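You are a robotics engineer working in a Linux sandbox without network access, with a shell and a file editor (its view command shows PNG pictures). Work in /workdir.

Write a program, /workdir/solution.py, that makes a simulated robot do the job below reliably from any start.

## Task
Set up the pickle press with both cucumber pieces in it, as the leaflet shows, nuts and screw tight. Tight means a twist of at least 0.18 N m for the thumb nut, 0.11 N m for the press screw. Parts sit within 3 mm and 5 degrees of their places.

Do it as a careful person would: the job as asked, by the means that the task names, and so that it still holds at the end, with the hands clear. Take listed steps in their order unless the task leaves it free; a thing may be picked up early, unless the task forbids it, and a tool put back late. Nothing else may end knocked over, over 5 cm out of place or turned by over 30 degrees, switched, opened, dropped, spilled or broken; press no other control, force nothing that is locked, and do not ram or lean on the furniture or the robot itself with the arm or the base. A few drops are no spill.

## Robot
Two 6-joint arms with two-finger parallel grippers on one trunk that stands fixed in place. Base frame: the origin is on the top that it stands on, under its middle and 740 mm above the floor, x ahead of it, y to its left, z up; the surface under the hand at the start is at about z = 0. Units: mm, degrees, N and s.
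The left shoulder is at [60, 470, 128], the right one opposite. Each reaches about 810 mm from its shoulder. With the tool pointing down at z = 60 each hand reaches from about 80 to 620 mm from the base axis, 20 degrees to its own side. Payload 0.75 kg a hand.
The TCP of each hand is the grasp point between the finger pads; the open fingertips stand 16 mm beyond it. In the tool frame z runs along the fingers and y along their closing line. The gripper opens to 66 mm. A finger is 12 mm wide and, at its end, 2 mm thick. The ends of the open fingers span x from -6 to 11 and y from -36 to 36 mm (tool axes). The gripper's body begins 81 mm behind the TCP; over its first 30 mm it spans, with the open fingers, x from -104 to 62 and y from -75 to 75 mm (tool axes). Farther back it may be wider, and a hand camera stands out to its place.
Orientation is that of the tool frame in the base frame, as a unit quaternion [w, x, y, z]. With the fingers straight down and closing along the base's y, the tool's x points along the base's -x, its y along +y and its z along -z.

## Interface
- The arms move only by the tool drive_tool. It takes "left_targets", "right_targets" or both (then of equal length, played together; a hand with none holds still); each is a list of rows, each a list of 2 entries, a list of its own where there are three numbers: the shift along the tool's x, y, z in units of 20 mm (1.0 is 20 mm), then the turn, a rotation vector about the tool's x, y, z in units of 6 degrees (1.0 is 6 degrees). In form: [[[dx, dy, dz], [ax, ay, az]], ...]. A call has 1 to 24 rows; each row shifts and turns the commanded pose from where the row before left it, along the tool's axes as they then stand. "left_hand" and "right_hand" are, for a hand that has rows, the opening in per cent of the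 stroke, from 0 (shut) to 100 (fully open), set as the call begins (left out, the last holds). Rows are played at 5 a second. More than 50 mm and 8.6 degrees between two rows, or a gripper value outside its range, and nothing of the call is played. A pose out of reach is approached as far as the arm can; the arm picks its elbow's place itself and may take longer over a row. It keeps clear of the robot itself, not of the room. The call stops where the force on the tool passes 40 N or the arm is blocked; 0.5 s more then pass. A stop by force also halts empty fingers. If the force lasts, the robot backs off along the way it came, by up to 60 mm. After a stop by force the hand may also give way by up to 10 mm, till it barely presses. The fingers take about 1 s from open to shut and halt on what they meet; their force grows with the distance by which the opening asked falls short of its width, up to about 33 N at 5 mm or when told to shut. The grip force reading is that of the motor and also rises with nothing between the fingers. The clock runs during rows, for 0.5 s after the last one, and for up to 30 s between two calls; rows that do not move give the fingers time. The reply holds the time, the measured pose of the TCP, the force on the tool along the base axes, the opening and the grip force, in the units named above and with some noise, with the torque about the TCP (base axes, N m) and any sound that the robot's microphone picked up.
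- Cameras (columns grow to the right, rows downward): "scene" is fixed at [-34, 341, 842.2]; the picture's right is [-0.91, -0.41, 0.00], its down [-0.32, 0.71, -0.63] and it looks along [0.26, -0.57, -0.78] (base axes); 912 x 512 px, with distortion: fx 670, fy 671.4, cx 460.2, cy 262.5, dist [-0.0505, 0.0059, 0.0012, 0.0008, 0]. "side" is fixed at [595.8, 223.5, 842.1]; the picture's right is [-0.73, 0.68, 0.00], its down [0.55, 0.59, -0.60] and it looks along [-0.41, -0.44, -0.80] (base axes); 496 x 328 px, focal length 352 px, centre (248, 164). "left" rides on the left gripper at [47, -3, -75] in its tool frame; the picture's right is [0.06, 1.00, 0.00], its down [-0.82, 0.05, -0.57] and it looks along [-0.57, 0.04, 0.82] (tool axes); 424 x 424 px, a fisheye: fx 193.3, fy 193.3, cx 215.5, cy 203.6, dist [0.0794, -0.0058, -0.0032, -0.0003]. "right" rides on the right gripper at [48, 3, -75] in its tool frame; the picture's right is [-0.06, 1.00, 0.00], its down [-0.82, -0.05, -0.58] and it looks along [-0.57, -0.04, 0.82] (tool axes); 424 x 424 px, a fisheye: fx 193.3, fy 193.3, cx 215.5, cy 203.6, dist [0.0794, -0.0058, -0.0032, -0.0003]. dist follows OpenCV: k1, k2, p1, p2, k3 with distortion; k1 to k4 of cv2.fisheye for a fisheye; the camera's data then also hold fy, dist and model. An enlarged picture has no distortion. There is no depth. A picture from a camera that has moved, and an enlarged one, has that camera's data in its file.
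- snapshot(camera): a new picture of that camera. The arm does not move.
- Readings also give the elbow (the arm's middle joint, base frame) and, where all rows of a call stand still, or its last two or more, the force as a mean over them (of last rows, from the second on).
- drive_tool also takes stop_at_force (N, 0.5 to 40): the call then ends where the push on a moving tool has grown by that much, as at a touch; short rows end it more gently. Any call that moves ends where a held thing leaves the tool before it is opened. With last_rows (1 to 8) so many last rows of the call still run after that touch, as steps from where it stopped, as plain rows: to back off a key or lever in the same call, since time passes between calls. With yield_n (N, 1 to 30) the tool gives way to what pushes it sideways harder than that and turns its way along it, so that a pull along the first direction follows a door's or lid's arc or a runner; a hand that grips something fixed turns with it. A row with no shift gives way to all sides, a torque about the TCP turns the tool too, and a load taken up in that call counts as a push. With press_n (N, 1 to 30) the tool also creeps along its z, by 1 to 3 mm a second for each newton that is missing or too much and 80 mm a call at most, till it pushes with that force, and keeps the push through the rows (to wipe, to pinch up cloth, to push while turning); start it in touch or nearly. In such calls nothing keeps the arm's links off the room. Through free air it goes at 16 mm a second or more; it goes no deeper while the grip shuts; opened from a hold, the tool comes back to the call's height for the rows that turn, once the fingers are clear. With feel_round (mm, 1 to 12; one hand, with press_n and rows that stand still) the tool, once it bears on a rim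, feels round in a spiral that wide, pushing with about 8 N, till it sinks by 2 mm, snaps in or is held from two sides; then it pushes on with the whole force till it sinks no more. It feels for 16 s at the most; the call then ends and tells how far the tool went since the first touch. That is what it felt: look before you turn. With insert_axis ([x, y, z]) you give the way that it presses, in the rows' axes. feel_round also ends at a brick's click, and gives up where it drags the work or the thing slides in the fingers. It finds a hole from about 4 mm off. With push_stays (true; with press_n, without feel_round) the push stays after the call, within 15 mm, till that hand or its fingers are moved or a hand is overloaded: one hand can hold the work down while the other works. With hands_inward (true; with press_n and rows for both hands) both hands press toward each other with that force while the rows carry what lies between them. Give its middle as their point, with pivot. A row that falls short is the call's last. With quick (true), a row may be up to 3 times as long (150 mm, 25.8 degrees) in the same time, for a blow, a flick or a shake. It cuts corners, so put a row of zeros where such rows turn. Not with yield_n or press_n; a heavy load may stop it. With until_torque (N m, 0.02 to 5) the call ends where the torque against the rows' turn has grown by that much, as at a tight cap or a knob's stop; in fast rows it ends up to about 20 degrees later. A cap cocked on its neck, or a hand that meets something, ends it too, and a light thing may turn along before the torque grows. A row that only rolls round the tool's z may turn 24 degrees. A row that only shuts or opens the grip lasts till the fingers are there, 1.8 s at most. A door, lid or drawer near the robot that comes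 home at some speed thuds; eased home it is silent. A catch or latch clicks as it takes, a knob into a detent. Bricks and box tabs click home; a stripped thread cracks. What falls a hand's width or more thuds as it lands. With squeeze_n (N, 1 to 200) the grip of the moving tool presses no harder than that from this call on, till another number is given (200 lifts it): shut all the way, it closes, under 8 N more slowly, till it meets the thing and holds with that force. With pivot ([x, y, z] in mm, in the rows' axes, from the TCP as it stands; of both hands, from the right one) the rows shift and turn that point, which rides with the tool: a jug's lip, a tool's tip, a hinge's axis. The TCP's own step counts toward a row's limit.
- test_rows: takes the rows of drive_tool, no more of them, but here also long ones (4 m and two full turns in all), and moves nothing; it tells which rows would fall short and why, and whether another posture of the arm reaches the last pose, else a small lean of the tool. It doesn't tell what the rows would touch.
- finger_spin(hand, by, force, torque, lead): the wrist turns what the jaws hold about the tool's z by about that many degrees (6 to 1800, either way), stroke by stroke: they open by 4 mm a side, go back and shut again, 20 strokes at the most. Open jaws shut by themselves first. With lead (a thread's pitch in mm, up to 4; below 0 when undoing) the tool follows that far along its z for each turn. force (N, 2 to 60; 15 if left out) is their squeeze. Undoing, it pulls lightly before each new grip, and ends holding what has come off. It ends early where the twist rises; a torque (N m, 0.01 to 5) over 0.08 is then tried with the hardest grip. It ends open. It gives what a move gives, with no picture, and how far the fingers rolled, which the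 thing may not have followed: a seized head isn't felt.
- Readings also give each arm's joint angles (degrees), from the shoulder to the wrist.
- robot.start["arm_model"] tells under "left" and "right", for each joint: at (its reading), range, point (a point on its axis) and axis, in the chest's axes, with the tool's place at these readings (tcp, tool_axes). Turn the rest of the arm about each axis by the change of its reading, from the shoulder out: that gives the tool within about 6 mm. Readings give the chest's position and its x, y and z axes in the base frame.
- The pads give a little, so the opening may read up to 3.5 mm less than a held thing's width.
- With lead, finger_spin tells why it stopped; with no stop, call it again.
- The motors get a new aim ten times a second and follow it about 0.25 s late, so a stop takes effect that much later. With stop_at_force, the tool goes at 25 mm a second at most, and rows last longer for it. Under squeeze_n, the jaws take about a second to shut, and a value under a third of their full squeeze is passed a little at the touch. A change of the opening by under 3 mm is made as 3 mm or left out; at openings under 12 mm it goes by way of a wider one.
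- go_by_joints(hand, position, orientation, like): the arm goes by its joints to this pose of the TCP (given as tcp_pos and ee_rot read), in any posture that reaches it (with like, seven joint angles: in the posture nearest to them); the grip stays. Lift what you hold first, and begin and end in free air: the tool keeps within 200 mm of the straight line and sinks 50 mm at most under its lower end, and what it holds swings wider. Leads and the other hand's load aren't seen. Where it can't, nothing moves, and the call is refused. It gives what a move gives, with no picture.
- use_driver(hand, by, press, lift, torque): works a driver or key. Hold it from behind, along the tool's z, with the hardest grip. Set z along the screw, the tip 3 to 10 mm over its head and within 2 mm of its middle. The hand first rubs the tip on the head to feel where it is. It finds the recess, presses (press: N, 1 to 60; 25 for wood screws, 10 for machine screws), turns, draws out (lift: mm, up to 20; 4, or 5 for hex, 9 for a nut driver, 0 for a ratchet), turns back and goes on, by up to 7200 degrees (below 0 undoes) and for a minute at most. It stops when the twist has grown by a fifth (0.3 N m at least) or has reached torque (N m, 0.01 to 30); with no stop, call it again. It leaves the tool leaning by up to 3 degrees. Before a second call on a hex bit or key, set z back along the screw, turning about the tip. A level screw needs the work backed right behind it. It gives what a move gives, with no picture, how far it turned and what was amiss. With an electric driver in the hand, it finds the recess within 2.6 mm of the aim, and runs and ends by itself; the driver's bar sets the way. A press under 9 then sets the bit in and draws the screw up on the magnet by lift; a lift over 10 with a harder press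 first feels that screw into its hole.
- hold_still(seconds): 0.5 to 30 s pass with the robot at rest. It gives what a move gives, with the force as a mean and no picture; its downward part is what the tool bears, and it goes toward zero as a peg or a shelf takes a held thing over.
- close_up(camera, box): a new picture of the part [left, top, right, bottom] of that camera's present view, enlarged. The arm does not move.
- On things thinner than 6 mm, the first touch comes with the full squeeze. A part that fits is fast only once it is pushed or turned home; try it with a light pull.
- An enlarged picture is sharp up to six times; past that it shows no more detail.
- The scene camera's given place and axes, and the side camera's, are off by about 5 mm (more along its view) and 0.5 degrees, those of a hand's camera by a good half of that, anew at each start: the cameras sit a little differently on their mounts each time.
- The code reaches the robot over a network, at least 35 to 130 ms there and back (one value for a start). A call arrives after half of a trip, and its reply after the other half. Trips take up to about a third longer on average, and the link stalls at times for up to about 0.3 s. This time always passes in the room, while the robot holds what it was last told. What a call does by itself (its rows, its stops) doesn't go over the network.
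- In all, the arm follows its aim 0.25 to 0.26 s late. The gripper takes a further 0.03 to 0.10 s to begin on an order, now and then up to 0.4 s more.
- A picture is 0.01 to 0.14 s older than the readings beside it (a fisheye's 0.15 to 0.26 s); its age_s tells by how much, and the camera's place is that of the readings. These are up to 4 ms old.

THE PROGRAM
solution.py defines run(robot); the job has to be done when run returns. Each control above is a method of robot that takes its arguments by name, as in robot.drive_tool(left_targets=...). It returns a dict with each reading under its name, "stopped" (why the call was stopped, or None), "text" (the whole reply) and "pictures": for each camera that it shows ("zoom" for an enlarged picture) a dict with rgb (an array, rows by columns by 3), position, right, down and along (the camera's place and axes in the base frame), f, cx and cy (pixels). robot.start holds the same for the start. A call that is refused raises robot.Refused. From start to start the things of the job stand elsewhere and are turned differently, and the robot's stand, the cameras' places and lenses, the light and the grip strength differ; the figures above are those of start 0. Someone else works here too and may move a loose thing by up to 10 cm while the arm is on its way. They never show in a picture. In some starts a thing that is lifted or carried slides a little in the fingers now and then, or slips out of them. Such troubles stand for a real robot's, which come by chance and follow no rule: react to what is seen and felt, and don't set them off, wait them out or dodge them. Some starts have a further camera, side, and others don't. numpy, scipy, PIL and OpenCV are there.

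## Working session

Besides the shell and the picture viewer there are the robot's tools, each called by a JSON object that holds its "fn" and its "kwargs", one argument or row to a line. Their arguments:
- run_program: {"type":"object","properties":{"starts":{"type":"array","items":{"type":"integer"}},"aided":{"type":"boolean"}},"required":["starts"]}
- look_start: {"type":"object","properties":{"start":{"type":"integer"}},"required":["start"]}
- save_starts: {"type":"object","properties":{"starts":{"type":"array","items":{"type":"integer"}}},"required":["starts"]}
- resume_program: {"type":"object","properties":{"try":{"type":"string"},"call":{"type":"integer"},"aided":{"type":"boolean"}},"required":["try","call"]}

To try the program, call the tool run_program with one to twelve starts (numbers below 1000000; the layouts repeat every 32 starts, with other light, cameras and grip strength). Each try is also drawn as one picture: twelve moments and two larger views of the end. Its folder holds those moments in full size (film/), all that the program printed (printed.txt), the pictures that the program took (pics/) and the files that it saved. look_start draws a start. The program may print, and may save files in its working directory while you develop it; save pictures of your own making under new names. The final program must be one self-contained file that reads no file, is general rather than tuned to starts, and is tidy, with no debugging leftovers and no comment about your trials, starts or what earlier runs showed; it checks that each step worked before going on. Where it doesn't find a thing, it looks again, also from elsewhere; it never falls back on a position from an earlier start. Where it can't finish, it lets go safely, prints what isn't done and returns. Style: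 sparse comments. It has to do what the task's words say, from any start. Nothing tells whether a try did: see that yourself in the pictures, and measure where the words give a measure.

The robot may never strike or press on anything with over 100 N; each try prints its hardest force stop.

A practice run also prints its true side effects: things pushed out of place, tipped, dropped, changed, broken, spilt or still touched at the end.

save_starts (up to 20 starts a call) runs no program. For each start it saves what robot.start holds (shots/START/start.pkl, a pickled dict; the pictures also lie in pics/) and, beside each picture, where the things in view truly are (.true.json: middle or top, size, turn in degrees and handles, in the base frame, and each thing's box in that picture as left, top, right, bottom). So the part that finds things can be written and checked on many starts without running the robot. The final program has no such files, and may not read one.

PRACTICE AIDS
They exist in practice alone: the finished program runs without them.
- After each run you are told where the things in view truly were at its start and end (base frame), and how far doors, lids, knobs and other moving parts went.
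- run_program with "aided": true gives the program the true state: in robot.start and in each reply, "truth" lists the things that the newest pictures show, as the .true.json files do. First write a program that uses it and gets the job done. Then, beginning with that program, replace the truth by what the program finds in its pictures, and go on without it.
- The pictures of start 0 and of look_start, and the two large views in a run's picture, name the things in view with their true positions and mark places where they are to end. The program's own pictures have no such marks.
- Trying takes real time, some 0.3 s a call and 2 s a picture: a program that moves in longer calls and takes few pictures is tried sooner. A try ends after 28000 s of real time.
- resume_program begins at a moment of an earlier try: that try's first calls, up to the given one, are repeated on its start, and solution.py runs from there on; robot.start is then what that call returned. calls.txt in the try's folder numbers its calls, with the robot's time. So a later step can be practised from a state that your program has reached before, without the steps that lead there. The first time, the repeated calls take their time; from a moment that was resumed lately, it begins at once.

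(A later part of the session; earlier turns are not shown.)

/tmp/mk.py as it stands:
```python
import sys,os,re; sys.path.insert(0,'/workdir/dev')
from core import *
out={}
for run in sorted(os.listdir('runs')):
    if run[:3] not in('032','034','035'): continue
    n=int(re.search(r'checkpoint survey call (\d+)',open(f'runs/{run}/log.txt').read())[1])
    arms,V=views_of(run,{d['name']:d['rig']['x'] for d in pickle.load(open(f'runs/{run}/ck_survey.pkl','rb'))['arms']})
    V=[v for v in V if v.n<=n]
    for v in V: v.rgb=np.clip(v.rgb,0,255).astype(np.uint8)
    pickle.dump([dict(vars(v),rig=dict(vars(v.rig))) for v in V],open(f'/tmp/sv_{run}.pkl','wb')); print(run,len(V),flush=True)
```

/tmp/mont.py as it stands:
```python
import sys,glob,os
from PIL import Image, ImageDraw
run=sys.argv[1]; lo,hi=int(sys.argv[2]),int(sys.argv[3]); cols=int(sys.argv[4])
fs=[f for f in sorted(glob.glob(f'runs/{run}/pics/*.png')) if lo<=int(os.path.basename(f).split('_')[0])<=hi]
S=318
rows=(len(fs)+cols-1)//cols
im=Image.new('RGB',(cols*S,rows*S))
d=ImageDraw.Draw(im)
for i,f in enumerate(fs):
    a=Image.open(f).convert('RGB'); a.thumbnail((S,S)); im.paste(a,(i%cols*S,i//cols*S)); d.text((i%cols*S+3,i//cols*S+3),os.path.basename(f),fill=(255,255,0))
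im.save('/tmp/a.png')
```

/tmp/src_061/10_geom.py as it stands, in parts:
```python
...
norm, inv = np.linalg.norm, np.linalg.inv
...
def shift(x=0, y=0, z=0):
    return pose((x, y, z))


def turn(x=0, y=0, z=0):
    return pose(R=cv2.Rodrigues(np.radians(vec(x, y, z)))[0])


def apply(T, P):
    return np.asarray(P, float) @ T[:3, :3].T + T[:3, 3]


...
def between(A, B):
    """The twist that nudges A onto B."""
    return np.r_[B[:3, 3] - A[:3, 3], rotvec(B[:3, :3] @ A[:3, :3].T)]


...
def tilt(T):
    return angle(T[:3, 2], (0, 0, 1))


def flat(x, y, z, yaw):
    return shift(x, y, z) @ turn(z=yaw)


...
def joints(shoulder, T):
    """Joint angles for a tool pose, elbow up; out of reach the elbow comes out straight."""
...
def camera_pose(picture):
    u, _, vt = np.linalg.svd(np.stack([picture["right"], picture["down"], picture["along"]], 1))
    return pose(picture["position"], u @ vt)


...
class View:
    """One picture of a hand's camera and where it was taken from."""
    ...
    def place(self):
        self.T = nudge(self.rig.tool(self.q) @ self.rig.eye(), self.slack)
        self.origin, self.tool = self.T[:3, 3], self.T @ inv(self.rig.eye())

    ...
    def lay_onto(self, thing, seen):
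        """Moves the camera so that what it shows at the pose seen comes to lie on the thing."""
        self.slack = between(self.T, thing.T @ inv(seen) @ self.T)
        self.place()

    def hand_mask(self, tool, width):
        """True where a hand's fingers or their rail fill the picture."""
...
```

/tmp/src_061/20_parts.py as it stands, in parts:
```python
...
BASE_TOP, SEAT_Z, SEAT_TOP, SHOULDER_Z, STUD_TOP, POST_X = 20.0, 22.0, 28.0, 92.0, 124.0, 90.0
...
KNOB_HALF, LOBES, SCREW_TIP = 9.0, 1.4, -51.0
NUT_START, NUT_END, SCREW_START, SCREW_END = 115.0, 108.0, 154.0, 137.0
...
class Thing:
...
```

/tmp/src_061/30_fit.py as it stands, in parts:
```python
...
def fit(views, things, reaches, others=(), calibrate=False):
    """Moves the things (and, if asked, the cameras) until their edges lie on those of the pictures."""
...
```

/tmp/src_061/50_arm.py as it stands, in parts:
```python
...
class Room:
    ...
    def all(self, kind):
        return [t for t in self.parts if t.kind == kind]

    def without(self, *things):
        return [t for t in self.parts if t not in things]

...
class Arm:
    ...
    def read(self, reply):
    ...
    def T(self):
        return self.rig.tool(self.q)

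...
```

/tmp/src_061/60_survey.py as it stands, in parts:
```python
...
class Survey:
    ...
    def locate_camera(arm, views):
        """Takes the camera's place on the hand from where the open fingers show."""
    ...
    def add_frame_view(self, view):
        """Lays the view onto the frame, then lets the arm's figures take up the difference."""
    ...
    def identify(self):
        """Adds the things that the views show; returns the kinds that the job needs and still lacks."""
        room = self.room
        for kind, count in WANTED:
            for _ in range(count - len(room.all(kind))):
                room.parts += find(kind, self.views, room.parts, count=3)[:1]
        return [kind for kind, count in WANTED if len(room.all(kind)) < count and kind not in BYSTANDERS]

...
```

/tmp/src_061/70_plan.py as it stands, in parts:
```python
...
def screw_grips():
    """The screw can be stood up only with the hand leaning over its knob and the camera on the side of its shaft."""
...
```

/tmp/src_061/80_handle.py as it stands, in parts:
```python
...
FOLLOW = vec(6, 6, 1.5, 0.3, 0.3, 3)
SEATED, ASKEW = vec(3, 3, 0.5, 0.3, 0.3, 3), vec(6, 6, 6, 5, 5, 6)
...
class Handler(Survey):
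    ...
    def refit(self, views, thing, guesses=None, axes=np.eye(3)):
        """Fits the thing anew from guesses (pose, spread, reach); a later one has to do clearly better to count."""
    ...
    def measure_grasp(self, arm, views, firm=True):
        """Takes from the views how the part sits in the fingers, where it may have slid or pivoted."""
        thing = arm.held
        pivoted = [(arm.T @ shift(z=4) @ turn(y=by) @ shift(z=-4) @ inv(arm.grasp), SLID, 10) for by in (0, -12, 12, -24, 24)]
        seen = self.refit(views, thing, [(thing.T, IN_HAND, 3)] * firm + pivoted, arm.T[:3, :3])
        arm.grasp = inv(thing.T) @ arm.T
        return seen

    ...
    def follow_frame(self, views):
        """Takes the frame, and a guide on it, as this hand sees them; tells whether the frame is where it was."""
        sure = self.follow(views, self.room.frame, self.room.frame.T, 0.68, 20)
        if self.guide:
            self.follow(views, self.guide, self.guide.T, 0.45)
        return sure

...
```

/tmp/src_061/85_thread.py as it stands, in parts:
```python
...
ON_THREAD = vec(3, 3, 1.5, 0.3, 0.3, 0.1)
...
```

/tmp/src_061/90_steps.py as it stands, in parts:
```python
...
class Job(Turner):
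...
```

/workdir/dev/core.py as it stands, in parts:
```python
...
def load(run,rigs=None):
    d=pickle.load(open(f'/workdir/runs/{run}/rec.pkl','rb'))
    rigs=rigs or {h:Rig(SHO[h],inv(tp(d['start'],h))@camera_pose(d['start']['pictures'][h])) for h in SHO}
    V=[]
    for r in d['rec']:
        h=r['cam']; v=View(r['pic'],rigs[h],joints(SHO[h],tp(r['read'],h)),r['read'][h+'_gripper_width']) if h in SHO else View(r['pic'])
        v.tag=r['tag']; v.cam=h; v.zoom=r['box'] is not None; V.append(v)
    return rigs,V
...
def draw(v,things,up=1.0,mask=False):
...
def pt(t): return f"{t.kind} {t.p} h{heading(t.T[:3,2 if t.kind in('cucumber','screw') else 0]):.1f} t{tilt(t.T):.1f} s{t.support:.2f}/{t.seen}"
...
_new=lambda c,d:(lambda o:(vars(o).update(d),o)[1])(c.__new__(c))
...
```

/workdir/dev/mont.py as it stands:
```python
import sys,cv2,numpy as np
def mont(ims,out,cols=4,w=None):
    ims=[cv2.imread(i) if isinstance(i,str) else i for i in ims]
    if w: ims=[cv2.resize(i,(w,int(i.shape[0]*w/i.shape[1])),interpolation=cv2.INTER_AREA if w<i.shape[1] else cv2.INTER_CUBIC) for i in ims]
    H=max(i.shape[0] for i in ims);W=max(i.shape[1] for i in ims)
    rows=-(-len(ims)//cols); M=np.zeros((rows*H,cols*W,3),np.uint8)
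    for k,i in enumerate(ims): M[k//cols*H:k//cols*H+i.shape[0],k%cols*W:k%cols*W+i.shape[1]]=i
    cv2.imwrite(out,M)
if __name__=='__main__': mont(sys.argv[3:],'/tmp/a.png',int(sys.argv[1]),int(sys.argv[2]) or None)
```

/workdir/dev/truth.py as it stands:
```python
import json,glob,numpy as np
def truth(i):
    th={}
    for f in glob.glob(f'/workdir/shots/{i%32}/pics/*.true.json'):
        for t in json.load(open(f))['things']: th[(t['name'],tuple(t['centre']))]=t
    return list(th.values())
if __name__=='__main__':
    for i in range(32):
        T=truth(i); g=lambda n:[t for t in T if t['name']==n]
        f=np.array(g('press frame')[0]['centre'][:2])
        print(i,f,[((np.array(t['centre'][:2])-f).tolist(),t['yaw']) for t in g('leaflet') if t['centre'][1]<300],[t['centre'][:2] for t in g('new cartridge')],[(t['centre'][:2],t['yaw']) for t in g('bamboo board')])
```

View /tmp/a.png

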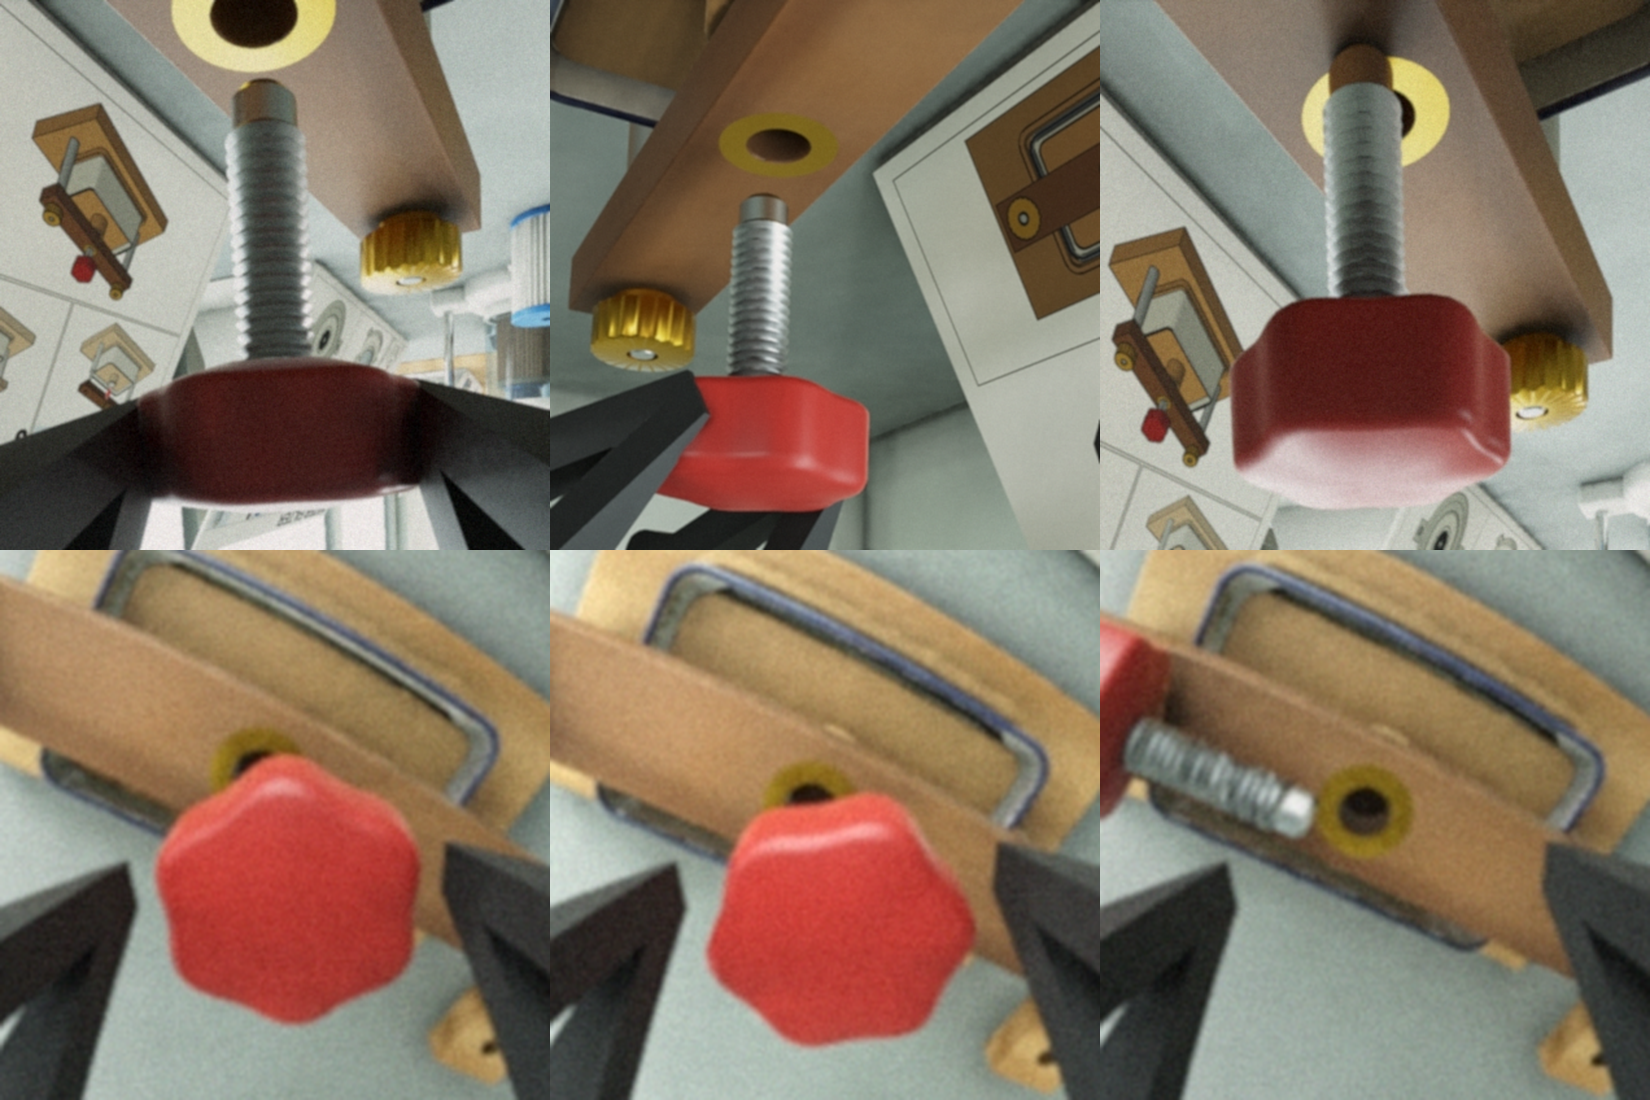

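```bash
cd /workdir; sed -n 75,263p src/10_geom.py; cat src/60_survey.py; sed -n 60,208p src/20_parts.py
```

```text
def heading(v):
    return np.degrees(np.arctan2(v[1], v[0]))


def tilt(T):
    return angle(T[:3, 2], (0, 0, 1))


def flat(x, y, z, yaw):
    return shift(x, y, z) @ turn(z=yaw)


def apart(A, B):
    return norm(A[:2, 3] - B[:2, 3])


def halves(T):
    return [T, T @ turn(z=180)]


def nearest(poses, T):
    return min(poses, key=lambda P: norm(between(P, T)))


def around(p, reach):
    return p[0] - reach, p[0] + reach, p[1] - reach, p[1] + reach


DOWN = turn(y=180)

# ---------------------------------------------------------------- arm kinematics

UPPER, CRANK, FORE, HAND = 300.0, 60.0, 300.0, 199.7
Q_LOW = vec(-170, -100, 25, -120, 10, -168)
Q_HIGH = vec(170, 67, 172, 120, 122, 168)


def chain(shoulder, q):
    """Tool pose, and the axis of each joint with a point on it."""
    A = pose(shoulder) @ turn(z=q[0])
    E = A @ turn(y=q[1]) @ shift(CRANK, 0, UPPER) @ turn(y=q[2])
    W = E @ shift(z=FORE) @ turn(z=q[3]) @ turn(y=q[4])
    T = W @ turn(z=q[5]) @ shift(z=HAND)
    axes = np.array([A[:3, 2], A[:3, 1], A[:3, 1], E[:3, 2], W[:3, 1], W[:3, 2]])
    points = np.array([shoulder, shoulder, E[:3, 3], W[:3, 3], W[:3, 3], W[:3, 3]])
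    return T, axes, points


def twists(shoulder, q):
    """The tool's twist for a degree of each joint."""
    T, axes, points = chain(shoulder, q)
    return np.hstack([np.radians(np.cross(axes, T[:3, 3] - points)), axes]).T


def joints(shoulder, T):
    """Joint angles for a tool pose, elbow up; out of reach the elbow comes out straight."""
    w = T[:3, 3] - HAND * T[:3, 2] - shoulder
    r, upper, crank = norm(w[:2]), np.hypot(UPPER, CRANK), np.arctan2(CRANK, UPPER)
    bend = np.arccos(np.clip((w @ w - upper ** 2 - FORE ** 2) / (2 * upper * FORE), -1, 1))
    lean = np.arctan2(r, w[2]) - np.arctan2(FORE * np.sin(bend), upper + FORE * np.cos(bend))
    q = np.degrees([np.arctan2(w[1], w[0]), lean - crank, bend + crank])
    M = (turn(z=q[0]) @ turn(y=q[1] + q[2]))[:3, :3].T @ T[:3, :3]
    wrist = np.arctan2(M[1, 2], M[0, 2]), np.arccos(np.clip(M[2, 2], -1, 1)), np.arctan2(M[2, 1], -M[2, 0])
    return np.r_[q, np.degrees(wrist)]


class Rig:
    """How an arm and its camera truly lie: joint offsets (6), sag (2) and camera mount (6)."""

    SIGMA = vec(1.5, 1.0, 1.5, 4.0, 2.5, 3.0, 0.8, 0.8, 3.0, 3.0, 3.0, 0.5, 0.5, 0.5)

    def __init__(self, shoulder, mount):
        self.shoulder, self.mount = shoulder, mount
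        self.x, self.mean, self.sigma = np.zeros(14), np.zeros(14), self.SIGMA.copy()

    def levers(self, q):
        _, _, points = chain(self.shoulder, q)
        return norm(points[3, :2] - points[1, :2]) / 400 - 1, norm(points[3, :2] - points[2, :2]) / 300 - 1

    def offsets(self, q):
        d = self.x[:6].copy()
        d[1:3] += self.x[6:8] * self.levers(q)
        return d

    def tool(self, q):
        return chain(self.shoulder, q + self.offsets(q))[0]

    def solve(self, T):
        q = joints(self.shoulder, T)
        return q - self.offsets(q)

    def eye(self):
        """The camera in the tool frame; its mount error turns about the TCP."""
        return pose(self.x[8:11]) @ turn(*self.x[11:]) @ self.mount

    def jacobian(self, q):
        """The camera's twist for each of the 14 figures."""
        T, axes, points = chain(self.shoulder, q + self.offsets(q))
        c, R = (T @ self.eye())[:3, 3], T[:3, :3].T
        J = np.hstack([np.radians(np.cross(axes, c - points)), axes])
        sag = J[1:3] * vec(*self.levers(q))[:, None]
        return np.vstack([J, sag, np.hstack([R, 0 * R]), np.hstack([np.radians(np.cross(R, c - T[:3, 3])), R])]).T


# ---------------------------------------------------------------- cameras

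def camera_pose(picture):
    u, _, vt = np.linalg.svd(np.stack([picture["right"], picture["down"], picture["along"]], 1))
    return pose(picture["position"], u @ vt)


def sample(image, uv):
    grid = uv.reshape(len(uv), -1, 2).astype(np.float32)
    out = cv2.remap(image, grid[..., 0], grid[..., 1], cv2.INTER_LINEAR, borderMode=cv2.BORDER_REPLICATE)
    return out.reshape(uv.shape[:-1] + image.shape[2:])


class View:
    """One picture of a hand's camera and where it was taken from."""

    def __init__(self, picture, rig, q, width, gain=None):
        self.f = vec(picture["f"], picture.get("fy", picture["f"]))
        self.c = vec(picture["cx"], picture["cy"]) - 0.5
        self.model, self.k = picture.get("model"), picture.get("dist")
        self.rig, self.q, self.width = rig, q, width
        self.slack, self.colours = np.zeros(6), None
        rgb = np.asarray(picture["rgb"], np.float32)
        self.gain = self._white(rgb) if gain is None else gain
        self.rgb = rgb * self.gain
        self.size = vec(rgb.shape[1], rgb.shape[0])
        self.place()
        self.mask = self.hand_mask(self.tool, width)

    @staticmethod
    def _white(rgb):
        px = rgb[::3, ::3].reshape(-1, 3)
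        top = px.max(1)
        grey = px[(top > 70) & (top < 235) & (np.ptp(px, axis=1) < 0.22 * top)]
        if len(grey) < 200:
            return np.ones(3, np.float32)
        return np.median(grey.mean(1, keepdims=True) / grey, axis=0).astype(np.float32)

    def place(self):
        self.T = nudge(self.rig.tool(self.q) @ self.rig.eye(), self.slack)
        self.origin, self.tool = self.T[:3, 3], self.T @ inv(self.rig.eye())

    def project(self, P):
        x, y, z = np.moveaxis((np.asarray(P, float) - self.origin) @ self.T[:3, :3], -1, 0)
        k = self.k
        if self.model == "fisheye":
            r = np.hypot(x, y) + 1e-9
            t = np.arctan2(r, z)
            s = np.minimum(t * t, 2.0)
            g = t * (1 + s * (k[0] + s * (k[1] + s * (k[2] + s * k[3])))) / r
            u, v = x * g, y * g
        else:
            z = np.maximum(z, 1e-3)
            u, v = x / z, y / z
            if k is not None:
                s = np.minimum(u * u + v * v, 2.0)
                g = 1 + s * (k[0] + s * (k[1] + s * k[4]))
                u, v = (u * g + 2 * k[2] * u * v + k[3] * (s + 2 * u * u),
                        v * g + 2 * k[3] * u * v + k[2] * (s + 2 * v * v))
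        return np.stack([u, v], -1) * self.f + self.c

    def inside(self, uv, margin=2):
        ok = ((uv > margin) & (uv < self.size - 1 - margin)).all(-1)
        if self.model == "fisheye":
            ok &= norm(uv - self.c, axis=-1) < 1.19 * self.f[0] - margin
        return ok

    def lay_onto(self, thing, seen):
        """Moves the camera so that what it shows at the pose seen comes to lie on the thing."""
        self.slack = between(self.T, thing.T @ inv(seen) @ self.T)
        self.place()

    def hand_mask(self, tool, width):
        """True where a hand's fingers or their rail fill the picture."""
        mask = np.zeros(self.rgb.shape[:2], np.uint8)
        for piece in gripper_pieces(width):
            uv = np.clip(self.project(apply(tool, piece)), -2e4, 2e4)
            cv2.fillConvexPoly(mask, cv2.convexHull(np.round(uv).astype(np.int32)), 1)
        size = 2 * int(max(3, self.f[0] / 100)) + 1
        return cv2.dilate(mask, np.ones((size, size), np.uint8))

    def shows(self, uv):
        return self.inside(uv) & (sample(self.mask, uv) == 0)


# ---------------------------------------------------------------- getting to know the table

WANTED = (("cucumber", 2), ("board", 1), ("screw", 1), ("yoke", 1), ("lid", 1), ("stand", 1), ("nut", 2), ("dish", 1),
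          ("cartridge", 1))
BYSTANDERS = ("board", "stand", "cartridge")
# Places to look at (x, y toward the arm's own side, the hand's turn) so that the whole table is seen.
LOOKOUTS = ((370, 430, 50), (310, 300, -30), (180, 290, 0), (150, 140, -30), (330, 130, 20))
MORE_LOOKOUTS = ((260, 420, -40), (470, 330, 0), (480, 170, -40), (430, 40, 30), (270, 30, -40), (260, 190, 60), (90, 220, 40))


class Survey:
    """Finds the parts, and with them how each arm and camera truly lies."""

    def __init__(self, robot):
        self.robot, self.room = robot, Room()
        self.arms = [Arm(robot, name, self.room) for name in ("right", "left")]
        self.views = []

    @staticmethod
    def look_round(arm, lookouts):
        views = []
        for x, y, yaw in lookouts:
            T = arm.vantage(vec(x, y * arm.side, 0), 270, -yaw * arm.side)
            if T is not None:
                arm.travel(T, OPEN, still=4)
                views.append(arm.look())
        return views

    @staticmethod
    def park(arm):
        T = shift(300, 390 * arm.side, 290) @ DOWN
        if norm(between(arm.T, T)[:3]) > 40:
            arm.travel(arm.rolled(T) if arm.held else T, None if arm.held else OPEN)

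    @staticmethod
    def locate_camera(arm, views):
        """Takes the camera's place on the hand from where the open fingers show."""
        rig, shifts = arm.rig, []
        for view in views:
            fingers = Fingers(view)
            fit([view], [fingers], (10, 6, 3, 1.5, 1))
            shifts += [(inv(view.tool) @ fingers.T)[:3, 3]] * (fingers.support > 0.75)
        if not shifts:
            raise Failed(f"the {arm.name} hand's camera does not show the fingers")
        rig.x[8:11] -= np.median(shifts, 0)
        rig.mean[8:11], rig.sigma[8:11] = rig.x[8:11], 0.2
        for view in views:
            view.place()
            view.mask = view.hand_mask(view.tool, view.width)

    def sight_frame(self, view):
        area = around(self.room.frame.p, 220) if self.room.frame else TABLE
        for score, x, y, yaw in candidates("frame", [view], (), area, 0, 2):
            frame = Thing("frame", flat(x, y, 0, yaw), vec(30, 30, 20, 5, 5, 20))
            fit([view], [frame], (20, 12, 6, 3, 2))
            if score > 0.5 and frame.support > 0.8 and frame.seen > 110:
                return frame
        return None

    def add_frame_view(self, view):
        """Lays the view onto the frame, then lets the arm's figures take up the difference."""
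        seen, room = self.sight_frame(view), self.room
        if seen is None:
            return False
        if room.frame is None:
            room.frame = Thing("frame", flat(*seen.p[:2], 0, heading(seen.T[:3, 0])))
            room.parts.append(room.frame)
        view.lay_onto(room.frame, nearest(halves(seen.T), room.frame.T))
        self.views.append(view)
        fit(self.views, [room.frame], (3, 2), calibrate=True)
        return True

    def calibrate(self, arm):
        spare = self.look_round(arm, LOOKOUTS)
        self.locate_camera(arm, spare)
        if not (self.room.frame or any(map(self.add_frame_view, spare))):
            raise Failed("the press frame was not found")
        good = 0
        for yaw, sway, distance in ((0, 0, 250), (65, 16, 230), (-65, -16, 230), (-20, 20, 210), (20, -20, 270),
                                    (90, 0, 260), (-90, 0, 260), (0, 0, 300)):
            T = arm.vantage(self.room.frame.p, distance, yaw, sway)
            if T is not None and good < 5 and T[2, 3] > 170:
                arm.travel(T, still=4)
                good += self.add_frame_view(arm.look())
        if good < 3:
            raise Failed(f"the {arm.name} hand's camera did not get a clear view of the frame")
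        self.park(arm)
        return [v for v in spare if v not in self.views]

    def identify(self):
        """Adds the things that the views show; returns the kinds that the job needs and still lacks."""
        room = self.room
        for kind, count in WANTED:
            for _ in range(count - len(room.all(kind))):
                room.parts += find(kind, self.views, room.parts, count=3)[:1]
        return [kind for kind, count in WANTED if len(room.all(kind)) < count and kind not in BYSTANDERS]

    def survey(self):
        for arm in self.arms:
            self.park(arm)
        spare = [view for arm in self.arms for view in self.calibrate(arm)]
        for view in spare:
            view.place()
        self.views += spare
        room, lacking = self.room, self.identify()
        for arm in self.arms:
            if lacking:
                self.views += self.look_round(arm, MORE_LOOKOUTS)
                self.park(arm)
                lacking = self.identify()
        if lacking:
            raise Failed(f"the {lacking[0]} was not found")
        marks = [t for t in room.parts if t.kind in ("frame", "dish", "lid", "yoke", "stand", "cucumber") and t.support > 0.5]
        fit(self.views, marks, (6, 3, 2, 1.5), room.parts, calibrate=True)
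        for thing in room.without(*marks):
            fit(best_views(self.views, thing, 4), [thing], (6, 3, 2), room.parts)
        self.views, room.home = [], room.frame.p.copy()

def ring(r, z, look, x=0.0):
    return loop(2 * r, 2 * r, r, z, look, x)


def outline(eye, length, width, r, bottom, top, look):
    P, T, N, _ = loop(length, width, r, 0, look)
    near = ((eye - P) * N).sum(1) > 0
    if eye[2] < bottom:
        near = ~near
    P[:, 2] = np.where(near, bottom, top)
    return P, T, N, look


def end_arc(eye, r, z, outward, look):
    """The half of an end face's rim that is part of the outline."""
    P, T, N, _ = ring(r, z, look)
    keep = (unit(eye - P) * N).sum(1) * np.sign((z - eye[2]) * outward) > 0.12
    return P[keep], T[keep], unit(N[keep] + (0, 0, outward)), look


def knob_rims(eye, outward):
    """At a grazing angle the knob's end face may look pale, and then its near rim shows."""
    slope = (eye[2] * outward - 8) / norm(eye[:2])
    P, T, N, look = ring(20.2, 8.3 * outward, "band")
    near = ((unit(eye - P) * N).sum(1) > 0.12) & (-0.45 < slope < (0.25 if outward > 0 else 0.05))
    rims = [(P[near], T[near], 0 * N[near] + (0, 0, outward), look)]
    return rims if -0.45 < slope < 0.05 else rims + [end_arc(eye, 20.6, 7.6 * outward, outward, "red")]


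def flanks(eye, r, bottom, top, look, x=0.0):
    d = eye[:2] - (x, 0)
    z = np.linspace(bottom, top, max(3, int((top - bottom) / 2.5)) if norm(d) > 1.3 * r else 0)
    a = np.arctan2(d[1], d[0]) + np.arccos(min(1, r / (norm(d) + 1e-9))) * np.repeat([1, -1], len(z))
    N = np.column_stack([np.cos(a), np.sin(a), 0 * a])
    return r * N + np.column_stack([0 * a + x, 0 * a, np.tile(z, 2)]), np.tile(vec(0, 0, 1), (len(a), 1)), N, look


def edges_of(kind, eye):
    if kind == "frame":
        studs = [e for x in (-POST_X, POST_X)
                 for e in (flanks(eye, 4, SHOULDER_Z + 3, STUD_TOP - 2, "steel", x), ring(3, STUD_TOP, "steel", x))]
        return [outline(eye, 224, 130, 1, 0, BASE_TOP, "wood")] + studs
    if kind == "dish":
        return [loop(DISH_L - 2.4, DISH_W - 2.4, 8.8, DISH_H - 0.8, "bead")]
    if kind == "cucumber":
        return [flanks(eye, 14.7, -48, 48, "green")] + [
            end_arc(eye, 14.7, 49.8 * s, s, "green") for s in (-1, 1)]
    if kind == "lid":
        return [outline(eye, 117.2, 72.2, 8, 0, 8, "wood"), ring(10.5, LID_H, "disc")]
    if kind == "yoke":
        return [outline(eye, 215.6, 33.6, 1, 0, YOKE_H, "wood"), ring(6.5, YOKE_H, "hole"), ring(12, YOKE_H, "insert")] + [
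            ring(4.6, YOKE_H, "hole", x) for x in (-POST_X, POST_X)]
    if kind == "nut":
        rise = unit(eye - (0, 0, NUT_H / 2))[2]
        if abs(rise) > 0.55:
            return [ring(13.85, NUT_H if rise > 0 else HUB_H, "brass"), ring(4.37, NUT_H if rise > 0 else 0.8, "bore")]
        return [flanks(eye, 13.5, HUB_H + 1, NUT_H - 1, "brass"), flanks(eye, 8.5, 0.5, HUB_H - 1, "brass")] + [
            end_arc(eye, r, z, way, "brass") for r, z, way in ((13.7, NUT_H, 1), (13.7, HUB_H, -1), (8.5, 0, -1))]
    if kind == "screw":
        return [flanks(eye, 5.8, SCREW_TIP + 9, -12, "steel"), end_arc(eye, 3.8, SCREW_TIP + 0.7, -1, "tip"),
                flanks(eye, 21.2, -5, 5, "red")] + knob_rims(eye, -1) + knob_rims(eye, 1)
    if kind == "stand":
        return [outline(eye, 48, 48, 1, 0, STAND_H, "wood"), ring(6.2, STAND_H, "hole")]
    if kind == "cartridge":
        return [ring(27, 75, "disc")]
    return [outline(eye, 100, 112, 1, 0, 8, "brass")]


# Weights of red, green and blue that give a value which rises outward across the edge.
LOOKS = {
    "wood": (-1, 0, 1), "hole": (1, 0, 0), "bore": (0.5, 0.5, -0.7), "disc": (1, 0, -1), "insert": (0, -0.6, 1),
    "green": (0.5, -1, 0.62), "red": (-1, 1, 0), "brass": (-0.5, -0.5, 1), "dark": (0.4, 0.3, 0.3),
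    "bead": (1, 0, -0.6), "band": (0, 1, 0),
}

RESTING = vec(30, 30, 0.3, 0.15, 0.15, 20)


class Thing:
    def __init__(self, kind, T, sigma=RESTING, solids=None):
        self.kind, self.T, self.sigma, self.solids = kind, T, sigma, solids or SOLIDS[kind]
        self.axes = np.eye(3)  # of sigma, which says how far a fit may move the thing
        self.score, self.support, self.seen = 0.0, 0.0, 0

    @property
    def p(self):
        return self.T[:3, 3]

    def distance(self, P):
        Q = apply(inv(self.T), P)
        return np.min([prism_distance(Q, s) for s in self.solids], axis=0)

    def edges(self, origin):
        return edges_of(self.kind, apply(inv(self.T), origin))

    def skin(self):
        """Points on the surface, in the thing's own frame."""
        return np.vstack([rim_points(length, width, r, 14)[0][::1 + (2 * r == width)] + (x, 0, z)
                          for length, width, r, bottom, top, x, _ in self.solids
                          for z in np.linspace(bottom, top, 2 + int((top - bottom) / 25))])


# The finger's cross-section along the tool's z: z, x from, x to, y from, y to (y from the pad).
FINGER = np.array([(16, -1, 9.5, 0, 2), (-35, -22, 19, 6, 21), (-48, -27, 29, 8, 25), (-60, -31, 27, 9, 25),
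                   (-72, -22, 23, 10, 25)], float)


def finger_points(width, side, low=-72.0, high=16.0, step=6.0):
    z = np.linspace(low, high, int((high - low) / step) + 1)
    x0, x1, y0, y1 = (np.interp(z, FINGER[::-1, 0], FINGER[::-1, k]) for k in (1, 2, 3, 4))
    return np.vstack([np.column_stack([x0 + (x1 - x0) * a, side * (width / 2 + y), z])
                      for a in np.linspace(0, 1, 4) for y in (y0, y1)])


def gripper_pieces(width):
    rail = np.array([(x, y, z) for x, z in ((-22, -66), (22, -74)) for y in (-75, -30, 0, 30, 75)], float)
    return [finger_points(width, s, *span) for s in (-1, 1) for span in ((-35, 16), (-72, -36))] + [rail]


# The rest of the hand as balls (x, y, z, radius): rail, the two cameras, motor and wrist.
BODY = np.array([(0, y, -99, 23) for y in (-56, -28, 0, 28, 56)] + [(48, 0, -82, 17), (30, 0, -105, 20)]
                + [(x, y, z, 22) for x, z in ((-50, -116), (-84, -116), (-99, -128)) for y in (-6, 6)]
                + [(0, 0, z, 38) for z in (-130, -165, -200)], float)
HULL = [(204, 180, 10, -240, -60, -28, 0), (80, 120, 10, -60, 26, 0, 0)]


@lru_cache(maxsize=64)
def hand_balls(width):
    fingers = np.vstack([finger_points(width, s, step=9.0) for s in (-1, 1)])
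    return np.vstack([np.column_stack([fingers, np.zeros(len(fingers))]), BODY])


class Fingers(Thing):
    """The open fingers, whose outline shows where the camera sits on the hand."""

    def __init__(self, view):
        super().__init__("fingers", view.tool, vec(4, 4, 4, 1e-3, 1e-3, 1e-3), [(1, 1, 0, 0, 1, 0, 0)])
        self.width = view.width

    def edges(self, origin):
        lines = (((8.5, 0.2, 16), (0, 0.2, 16), (0, -1, 0.5)), ((-1.4, 0.45, 14), (-17, 5.3, -24), (-1, -1, 0)),
                 ((9.8, 2.5, 14), (16.6, 15.1, -20), (1, 1, 0)))
        out = []
        for side, (a, b, n) in itertools.product((-1, 1), lines):
            mirror = vec(1, side, 1)
            P = (np.linspace(a, b, 14) + (0, self.width / 2, 0)) * mirror
            out.append((P, np.tile(unit(P[1] - P[0]), (14, 1)), np.tile(unit(vec(*n)) * mirror, (14, 1)), "dark"))
        return out
```

```bash
cd /workdir; cat dev/core.py dev/show.py; cat runs/062_start177/pics/395_right.json; echo; cat runs/062_start177/pics/396_zoom.json; echo; ls runs/062_start177/pics/*.png | head -40 | xargs -n1 basename | tr '\n' ' '
```

```text
import glob,pickle,sys,time
sys.path.insert(0,'/workdir/dev')
for _f in sorted(glob.glob('/workdir/src/*.py')): exec(compile(open(_f).read(),_f,'exec'))
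from mont import mont
from truth import truth
np.set_printoptions(precision=2,suppress=True,linewidth=170)
SHO={'left':vec(60,470,128),'right':vec(60,-470,128)}
def tp(r,h): q=r[h+'_ee_rot']; return pose(r[h+'_tcp_pos'],Rotation.from_quat([*q[1:],q[0]]).as_matrix())
def load(run,rigs=None):
    d=pickle.load(open(f'/workdir/runs/{run}/rec.pkl','rb'))
    rigs=rigs or {h:Rig(SHO[h],inv(tp(d['start'],h))@camera_pose(d['start']['pictures'][h])) for h in SHO}
    V=[]
    for r in d['rec']:
        h=r['cam']; v=View(r['pic'],rigs[h],joints(SHO[h],tp(r['read'],h)),r['read'][h+'_gripper_width']) if h in SHO else View(r['pic'])
        v.tag=r['tag']; v.cam=h; v.zoom=r['box'] is not None; V.append(v)
    return rigs,V
NAMES={'enamel dish':'dish','cucumber piece':'cucumber','drop lid':'lid','yoke bar':'yoke','thumb nut':'nut','press screw':'screw','bamboo board':'board','screw stand':'stand','press frame':'frame'}
def true_things(i):
    out=[]
    for t in truth(i):
        k=NAMES.get(t['name']); c=t['centre']
        if k=='cucumber': out.append(Thing(k,flat(*c,t['yaw'])@turn(y=90)))
        elif k=='screw': out.append(Thing(k,flat(*c,t['yaw'])@turn(y=-90)@shift(z=20)))
        elif k: out.append(Thing(k,flat(c[0],c[1],0,t['yaw'])))
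    return out
def draw(v,things,up=1.0,mask=False):
    im=cv2.resize(np.clip(v.rgb,0,255).astype(np.uint8)[...,::-1],None,fx=up,fy=up,interpolation=cv2.INTER_CUBIC)
    for t in things:
        for g in t.edges(v.origin):
            if len(g[0]):
                for u in v.project(apply(t.T,g[0])):
                    if abs(u).max()<3000: cv2.circle(im,(int(((u[0]+.5)*up-.5)*8),int(((u[1]+.5)*up-.5)*8)),7,(255,0,255),-1,cv2.LINE_AA,3)
    if mask:
        m=cv2.resize(v.mask,im.shape[1::-1],interpolation=cv2.INTER_NEAREST); cv2.drawContours(im,cv2.findContours(m,cv2.RETR_LIST,cv2.CHAIN_APPROX_NONE)[0],-1,(0,255,255),1)
    return im
def report(matches):
    import collections; D=collections.defaultdict(list)
    for m in matches:
        r=-misses(m)/m['scale']
        for k in set(m['group']): s=(m['group']==k); D[(m['thing'].kind,k)].append((r[s&m['found']],s.sum()))
    for k in sorted(D):
        r=np.concatenate([x[0] for x in D[k]]); n=sum(x[1] for x in D[k])
        if len(r): print(k[0],int(k[1]),f'{len(r)}/{n} out {np.median(r):.2f} mad {np.median(abs(r-np.median(r))):.2f}')
def tape(run):
    out=[]
    with open(f'/workdir/runs/{run}/tape.pkl','rb') as f:
        while True:
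            try: out.append(pickle.load(f))
            except EOFError: return out
def views_of(run,X=None):
    """all hand views of a run, rebuilt from its tape"""
    Tp=tape(run); dec=lambda p:dict(p,rgb=cv2.imdecode(p['rgb'],1))
    import os; root,n0=run,0
    while os.path.exists(f'/workdir/runs/{root}/base.txt'):
        root,n=open(f'/workdir/runs/{root}/base.txt').read().split(); n0=n0 or int(n)
    s0=pickle.load(open(f'/workdir/runs/{root}/tape.pkl','rb'))[2]
    class R: start=dict(s0,pictures={c:dec(p) for c,p in s0['pictures'].items()})
    arms={h:Arm(R,h,Room()) for h in SHO}; V=[]
    if X is None:
        try: X=pickle.load(open(f'/workdir/runs/{run}/rigs.pkl','rb'))
        except FileNotFoundError: X={}
    for h in X: arms[h].rig.x=np.array(X[h])
    for h in arms: arms[h].read(Tp[0][2])
    for n,(name,k,r) in enumerate([x for x in Tp[1:] if 'refused' not in x[2]],1+n0):
        if 'right_tcp_pos' in r:
            for h in arms:
                if h+'_targets' in k or k.get('hand')==h: arms[h].read(r)
        if name in('snapshot','close_up') and 'pictures' in r:
            h=k['camera']; p=dec(list(r['pictures'].values())[0]); a=arms.get(h)
            v=View(p,a.rig,a.q,a.width,a.gain if name=='close_up' else None) if a else View(p)
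            if a: a.gain=v.gain
            v.n,v.cam,v.zoom=n,h,name=='close_up'; V.append(v)
    return arms,V
class Replay:
    """hands back a run's replies in order"""
    class Refused(Exception): pass
    def __init__(s,run):
        s.T=tape(run); s.n=0; s.start=s.dec(s.T[0][2])
    def dec(s,r): return dict(r,pictures={c:dict(p,rgb=cv2.imdecode(p['rgb'],1)) for c,p in r['pictures'].items()})
    def __getattr__(s,name):
        def call(**k):
            s.n+=1
            while name!='drive_tool' and s.T[s.n][0]=='drive_tool': s.n+=1
            if name=='drive_tool' and s.T[s.n][0]!=name: s.n-=1; return s.last
            assert s.T[s.n][0]==name,(s.n,name,s.T[s.n][0]); r=s.dec(s.T[s.n][2])
            if name=='drive_tool': s.last=r
            return r
        return call
def pt(t): return f"{t.kind} {t.p} h{heading(t.T[:3,2 if t.kind in('cucumber','screw') else 0]):.1f} t{tilt(t.T):.1f} s{t.support:.2f}/{t.seen}"
def survey_views(run):
    """the views of a run's survey (saved by /tmp/mk.py) and the parts that it found"""
    new=lambda c,d:(lambda o:(vars(o).update(d),o)[1])(c.__new__(c))
    V=[new(View,dict(d,rgb=np.float32(d['rgb']),rig=new(Rig,d['rig']))) for d in pickle.load(open(f'/tmp/sv_{run}.pkl','rb'))]
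    P=[new(Thing,dict(d,solids=SOLIDS[d['kind']])) for d in pickle.load(open(f'/workdir/runs/{run}/ck_survey.pkl','rb'))['parts']]
    return V,P
_new=lambda c,d:(lambda o:(vars(o).update(d),o)[1])(c.__new__(c))
def job_of(run,ck):
    st=pickle.load(open(f'/workdir/runs/{run}/ck_{ck}.pkl','rb')); room=Room(); room.parts=[_new(Thing,dict(d,solids=SOLIDS[d['kind']])) for d in st['parts']]; room.frame=room.all('frame')[0]; arms=[]
    for d in st['arms']:
        a=_new(Arm,dict(d,failures=[])); a.rig=_new(Rig,d['rig']); a.room=room; arms.append(a)
    return room,arms
def view_from(path,arm,width=66.0,gain=None):
    """a view from a run's pics folder, with the arm (rig) of another run of the same start"""
    import json; p=dict(json.load(open(path+'.json')),rgb=cv2.imread(path+'.png')[...,::-1])
    return View(p,arm.rig,joints(arm.shoulder,camera_pose(p)@inv(arm.rig.mount)),width,gain)
import sys; sys.path.insert(0,'/workdir/dev')
from core import *
arms,V=views_of(sys.argv[1]); N=list(map(int,sys.argv[3:])) or [v.n for v in V if v.zoom][-12:]; print(N)
ims=[draw(v,[]) for n in N for v in V if v.n==n]
mont(ims,'/tmp/a.png',min(len(ims),int(sys.argv[2])),{1:900,2:620,3:480}.get(int(sys.argv[2]),400))
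{"position": [293.5, -207.6, 171.7], "right": [-0.9169, 0.3919, 0.0767], "down": [0.0308, -0.1222, 0.9921], "along": [0.3981, 0.9119, 0.1], "f": 193.3, "cx": 215.5, "cy": 203.6, "fy": 193.3, "dist": [0.0794, -0.0058, -0.0032, -0.0003], "model": "fisheye", "age_s": 0.191}
{"position": [293.5, -207.6, 171.7], "right": [-0.9169, 0.3919, 0.0767], "down": [0.0308, -0.1221, 0.9921], "along": [0.3981, 0.9119, 0.1], "f": 446.9, "cx": 219.6, "cy": 403.6, "age_s": 0.195}
000_left.png 000_right.png 000_scene.png 000_side.png 007_right.png 010_right.png 012_right.png 015_right.png 017_right.png 020_right.png 022_right.png 025_right.png 027_right.png 030_right.png 034_left.png 036_left.png 039_left.png 041_left.png 044_left.png 046_left.png 049_left.png 053_left.png 056_left.png 058_left.png 064_left.png 065_zoom.png 075_left.png 076_zoom.png 085_left.png 086_zoom.png 091_right.png 092_zoom.png 102_right.png 103_zoom.png 112_right.png 113_zoom.png 117_right.png 118_zoom.png 126_right.png 127_zoom.png 
```

```bash
cd /workdir; cat > /tmp/r177.py <<'E'
import sys; sys.path.insert(0,'/workdir/dev')
from core import *
import json,os
RUN='062_start177'
def pic(n):
    f=glob.glob(f'/workdir/runs/{RUN}/pics/{n:03d}_*.png')[0][:-4]
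    return dict(json.load(open(f+'.json')),rgb=cv2.imread(f+'.png')[...,::-1]),f.split('_')[-1]
s0=pickle.load(open('/workdir/shots/177/start.pkl','rb'))
class R: start=s0
job=Job(R); A={a.name:a for a in job.arms}
def view(n,h=None,width=66.0,gain=None):
    p,c=pic(n); a=A[h or c]
    return View(p,a.rig,joints(a.shoulder,camera_pose(p)@inv(a.rig.mount)),width,gain)
if __name__=='__main__':
    for h,N in (('right',[7,10,12,15,17,20,22,25,27,30]),('left',[34,36,39,41,44,46,49,53,56,58])):
        V=[view(n) for n in N]; job.locate_camera(A[h],V[:5])
        if not job.room.frame: print(any(map(job.add_frame_view,V[:5])))
        print([job.add_frame_view(v) for v in V[5:]])
        A[h].spare=[v for v in V[:5] if v not in job.views]
    for a in job.arms:
        for v in a.spare: v.place()
        job.views+=a.spare
    room=job.room; print(job.identify())
    marks = [t for t in room.parts if t.kind in ("frame", "dish", "lid", "yoke", "stand", "cucumber") and t.support > 0.5]
    fit(job.views, marks, (6, 3, 2, 1.5), room.parts, calibrate=True)
    for t in room.parts: print(pt(t))
    for a in job.arms: print(a.rig.x)
    pickle.dump(({a.name:a.rig.x for a in job.arms},[dict(vars(t)) for t in room.parts]),open('/tmp/r177.pkl','wb'))
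E
ls shots | tr '\n' ' '
```

```text
0 1 10 11 12 13 14 15 16 17 18 19 2 20 21 22 23 24 25 26 27 28 29 3 30 31 4 5 6 7 8 9 
```

{"fn": "save_starts", "kwargs": {
  "starts": [177]
}}

```text
shots/177: start.pkl, pics/000_scene.true.json, pics/000_right.true.json, pics/000_left.true.json, pics/000_side.true.json
```

```bash
cd /workdir; python3 /tmp/r177.py
```

```text
True
[False, True, True, True, True]
[True, True, False, True, False]
[]
frame [ 348.52 -123.83   -0.32] h89.1 t0.3 s0.85/2802
cucumber [149.76  -5.01  14.22] h119.6 t91.0 s0.90/617
cucumber [109.01 186.99  13.87] h63.6 t89.4 s0.92/502
board [234.48  93.58  -0.06] h88.4 t0.0 s0.62/245
screw [ 302.19 -291.29   21.29] h-18.5 t88.9 s0.55/137
yoke [  51.64 -221.75   -0.03] h3.9 t0.0 s0.92/994
lid [ 464.43 -403.14    0.22] h145.1 t0.2 s0.90/873
stand [ 257.59 -320.61    0.02] h3.1 t0.0 s0.91/445
nut [225.41  -6.16  -0.05] h6.2 t0.0 s0.75/120
nut [164.3  -98.92  -0.06] h-1.0 t0.0 s0.64/102
dish [372.65 163.39   0.01] h75.2 t0.2 s0.74/697
cartridge [296.84 298.08  -0.01] h8.3 t0.0 s0.46/52
[-1.21 -0.1   0.21  1.04 -0.   -2.39  0.01  0.18 -3.44  0.28  2.16  0.01 -0.02 -0.07]
[-0.48 -0.25  0.46 -0.77 -3.66  1.   -0.15 -0.52  2.12  1.02 -1.53  0.05 -0.37  0.03]
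```

```bash
cd /workdir; cat > /tmp/r177b.py <<'E'
exec(open('/tmp/r177.py').read().replace("__name__=='__main__'","0"))
X,P=pickle.load(open('/tmp/r177.pkl','rb'))
for h in X: A[h].rig.x=X[h]
room=job.room; room.parts=[_new(Thing,d) for d in P] if 0 else []
from core import _new
room.parts=[_new(Thing,d) for d in P]; fr=room.frame=room.all('frame')[0]
fr.T=flat(337,-122,0,94)
one=job.one
def build():
    one('dish').T=fr.T@shift(z=22); one('lid').T=fr.T@shift(z=56); one('yoke').T=fr.T@shift(z=92)
    for n,s in zip(room.all('nut'),(-1,1)): n.T=fr.T@shift(90*s,0,108)
    for n,s in zip(room.all('cucumber'),(-1,1)): n.T=fr.T@shift(0,20*s,41)@turn(y=90)
build(); job.placed=[one('dish'),one('lid'),one('yoke')]+room.all('nut')+room.all('cucumber')
v=view(383); print(job.follow_frame([v]),pt(fr)); 
ims=[draw(v,[fr,one('yoke')],1.5)]
screw=one('screw'); yoke=one('yoke'); arm=A['right']; other=A['left']
w=view(395,width=39.5); c=view(396,'right',39.5,w.gain); arm.q=w.q; arm.width=39.5
g=min((g for g in screw_grips() if g.final),key=lambda g:abs(tilt(arm.T@inv(g.G)))); print('tilt by grips',[round(tilt(arm.T@inv(g.G)),1) for g in screw_grips() if g.final])
arm.held=screw; arm.grasp=g.G; screw.T=arm.T@inv(g.G); job.guide=yoke
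tip=lambda: apply(screw.T,(0,0,SCREW_TIP))
print('prior',pt(screw),tip())
print(job.measure_grasp(arm,[w,c]),pt(screw),tip())
print(job.follow_frame([w]),pt(fr),pt(yoke), apply(yoke.T,(0,0,16)))
ims+=[draw(w,[fr,yoke,screw],1.5),draw(c,[yoke,screw],1.2)]
wide=view(398); close=view(399,'left',66,wide.gain)
for v in (wide,close): v.mask|=v.hand_mask(arm.T,arm.width)
seen=Thing('yoke',yoke.T,FOLLOW); fit([wide,close],[seen],(10,6,3,1.5,1.1),room.without(yoke)); print('left sees',pt(seen))
close.lay_onto(yoke,seen.T); print(job.measure_grasp(arm,[c,close],firm=False),pt(screw),tip())
ims+=[draw(close,[yoke,screw],1.2)]
w=view(415); c=view(416,'right',66,w.gain)
print(job.follow_frame([w]),pt(fr),pt(yoke), apply(yoke.T,(0,0,16)))
goal=yoke.T@shift(z=SCREW_START-SHOULDER_Z)
print(job.refit([w,c],screw,[(goal,ON_THREAD,8),(goal,ASKEW,12)]),pt(screw),between(goal,screw.T),tip())
ims+=[draw(w,[fr,yoke,screw],1.5),draw(c,[yoke,screw],1.2)]
mont(ims,'/tmp/a.png',3,600)
E
python3 /tmp/r177b.py
```

```text
True frame [ 340.   -125.17    1.73] h92.8 t0.2 s0.99/161
tilt by grips [np.float64(0.9), np.float64(0.9), np.float64(0.9), np.float64(0.9)]
prior screw [ 336.54 -130.48  173.52] h61.8 t0.9 s0.55/137 [ 336.14 -131.22  122.53]
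True screw [ 345.33 -109.76  170.99] h-113.2 t15.3 s0.77/95 [350.66 -97.37 121.81]
True frame [ 339.67 -124.16   -0.05] h92.7 t0.1 s0.70/23 yoke [ 339.49 -124.06   91.95] h92.7 t0.1 s0.67/74 [ 339.46 -124.05  107.95]
left sees yoke [ 340.04 -124.38   90.2 ] h93.2 t0.1 s0.79/198
True screw [ 343.38 -112.86  168.21] h37.0 t1.2 s0.49/54 [ 342.54 -113.49  117.22]
False frame [ 339.92 -125.92   -0.35] h92.6 t0.1 s0.64/29 yoke [ 339.75 -125.82   91.65] h92.6 t0.1 s0.65/70 [ 339.73 -125.8   107.65]
True screw [ 343.4  -120.47  152.56] h-112.3 t7.3 s0.68/68 [ 3.76  5.28 -1.09  6.77 -2.67  0.19] [ 345.85 -114.51  101.97]
```

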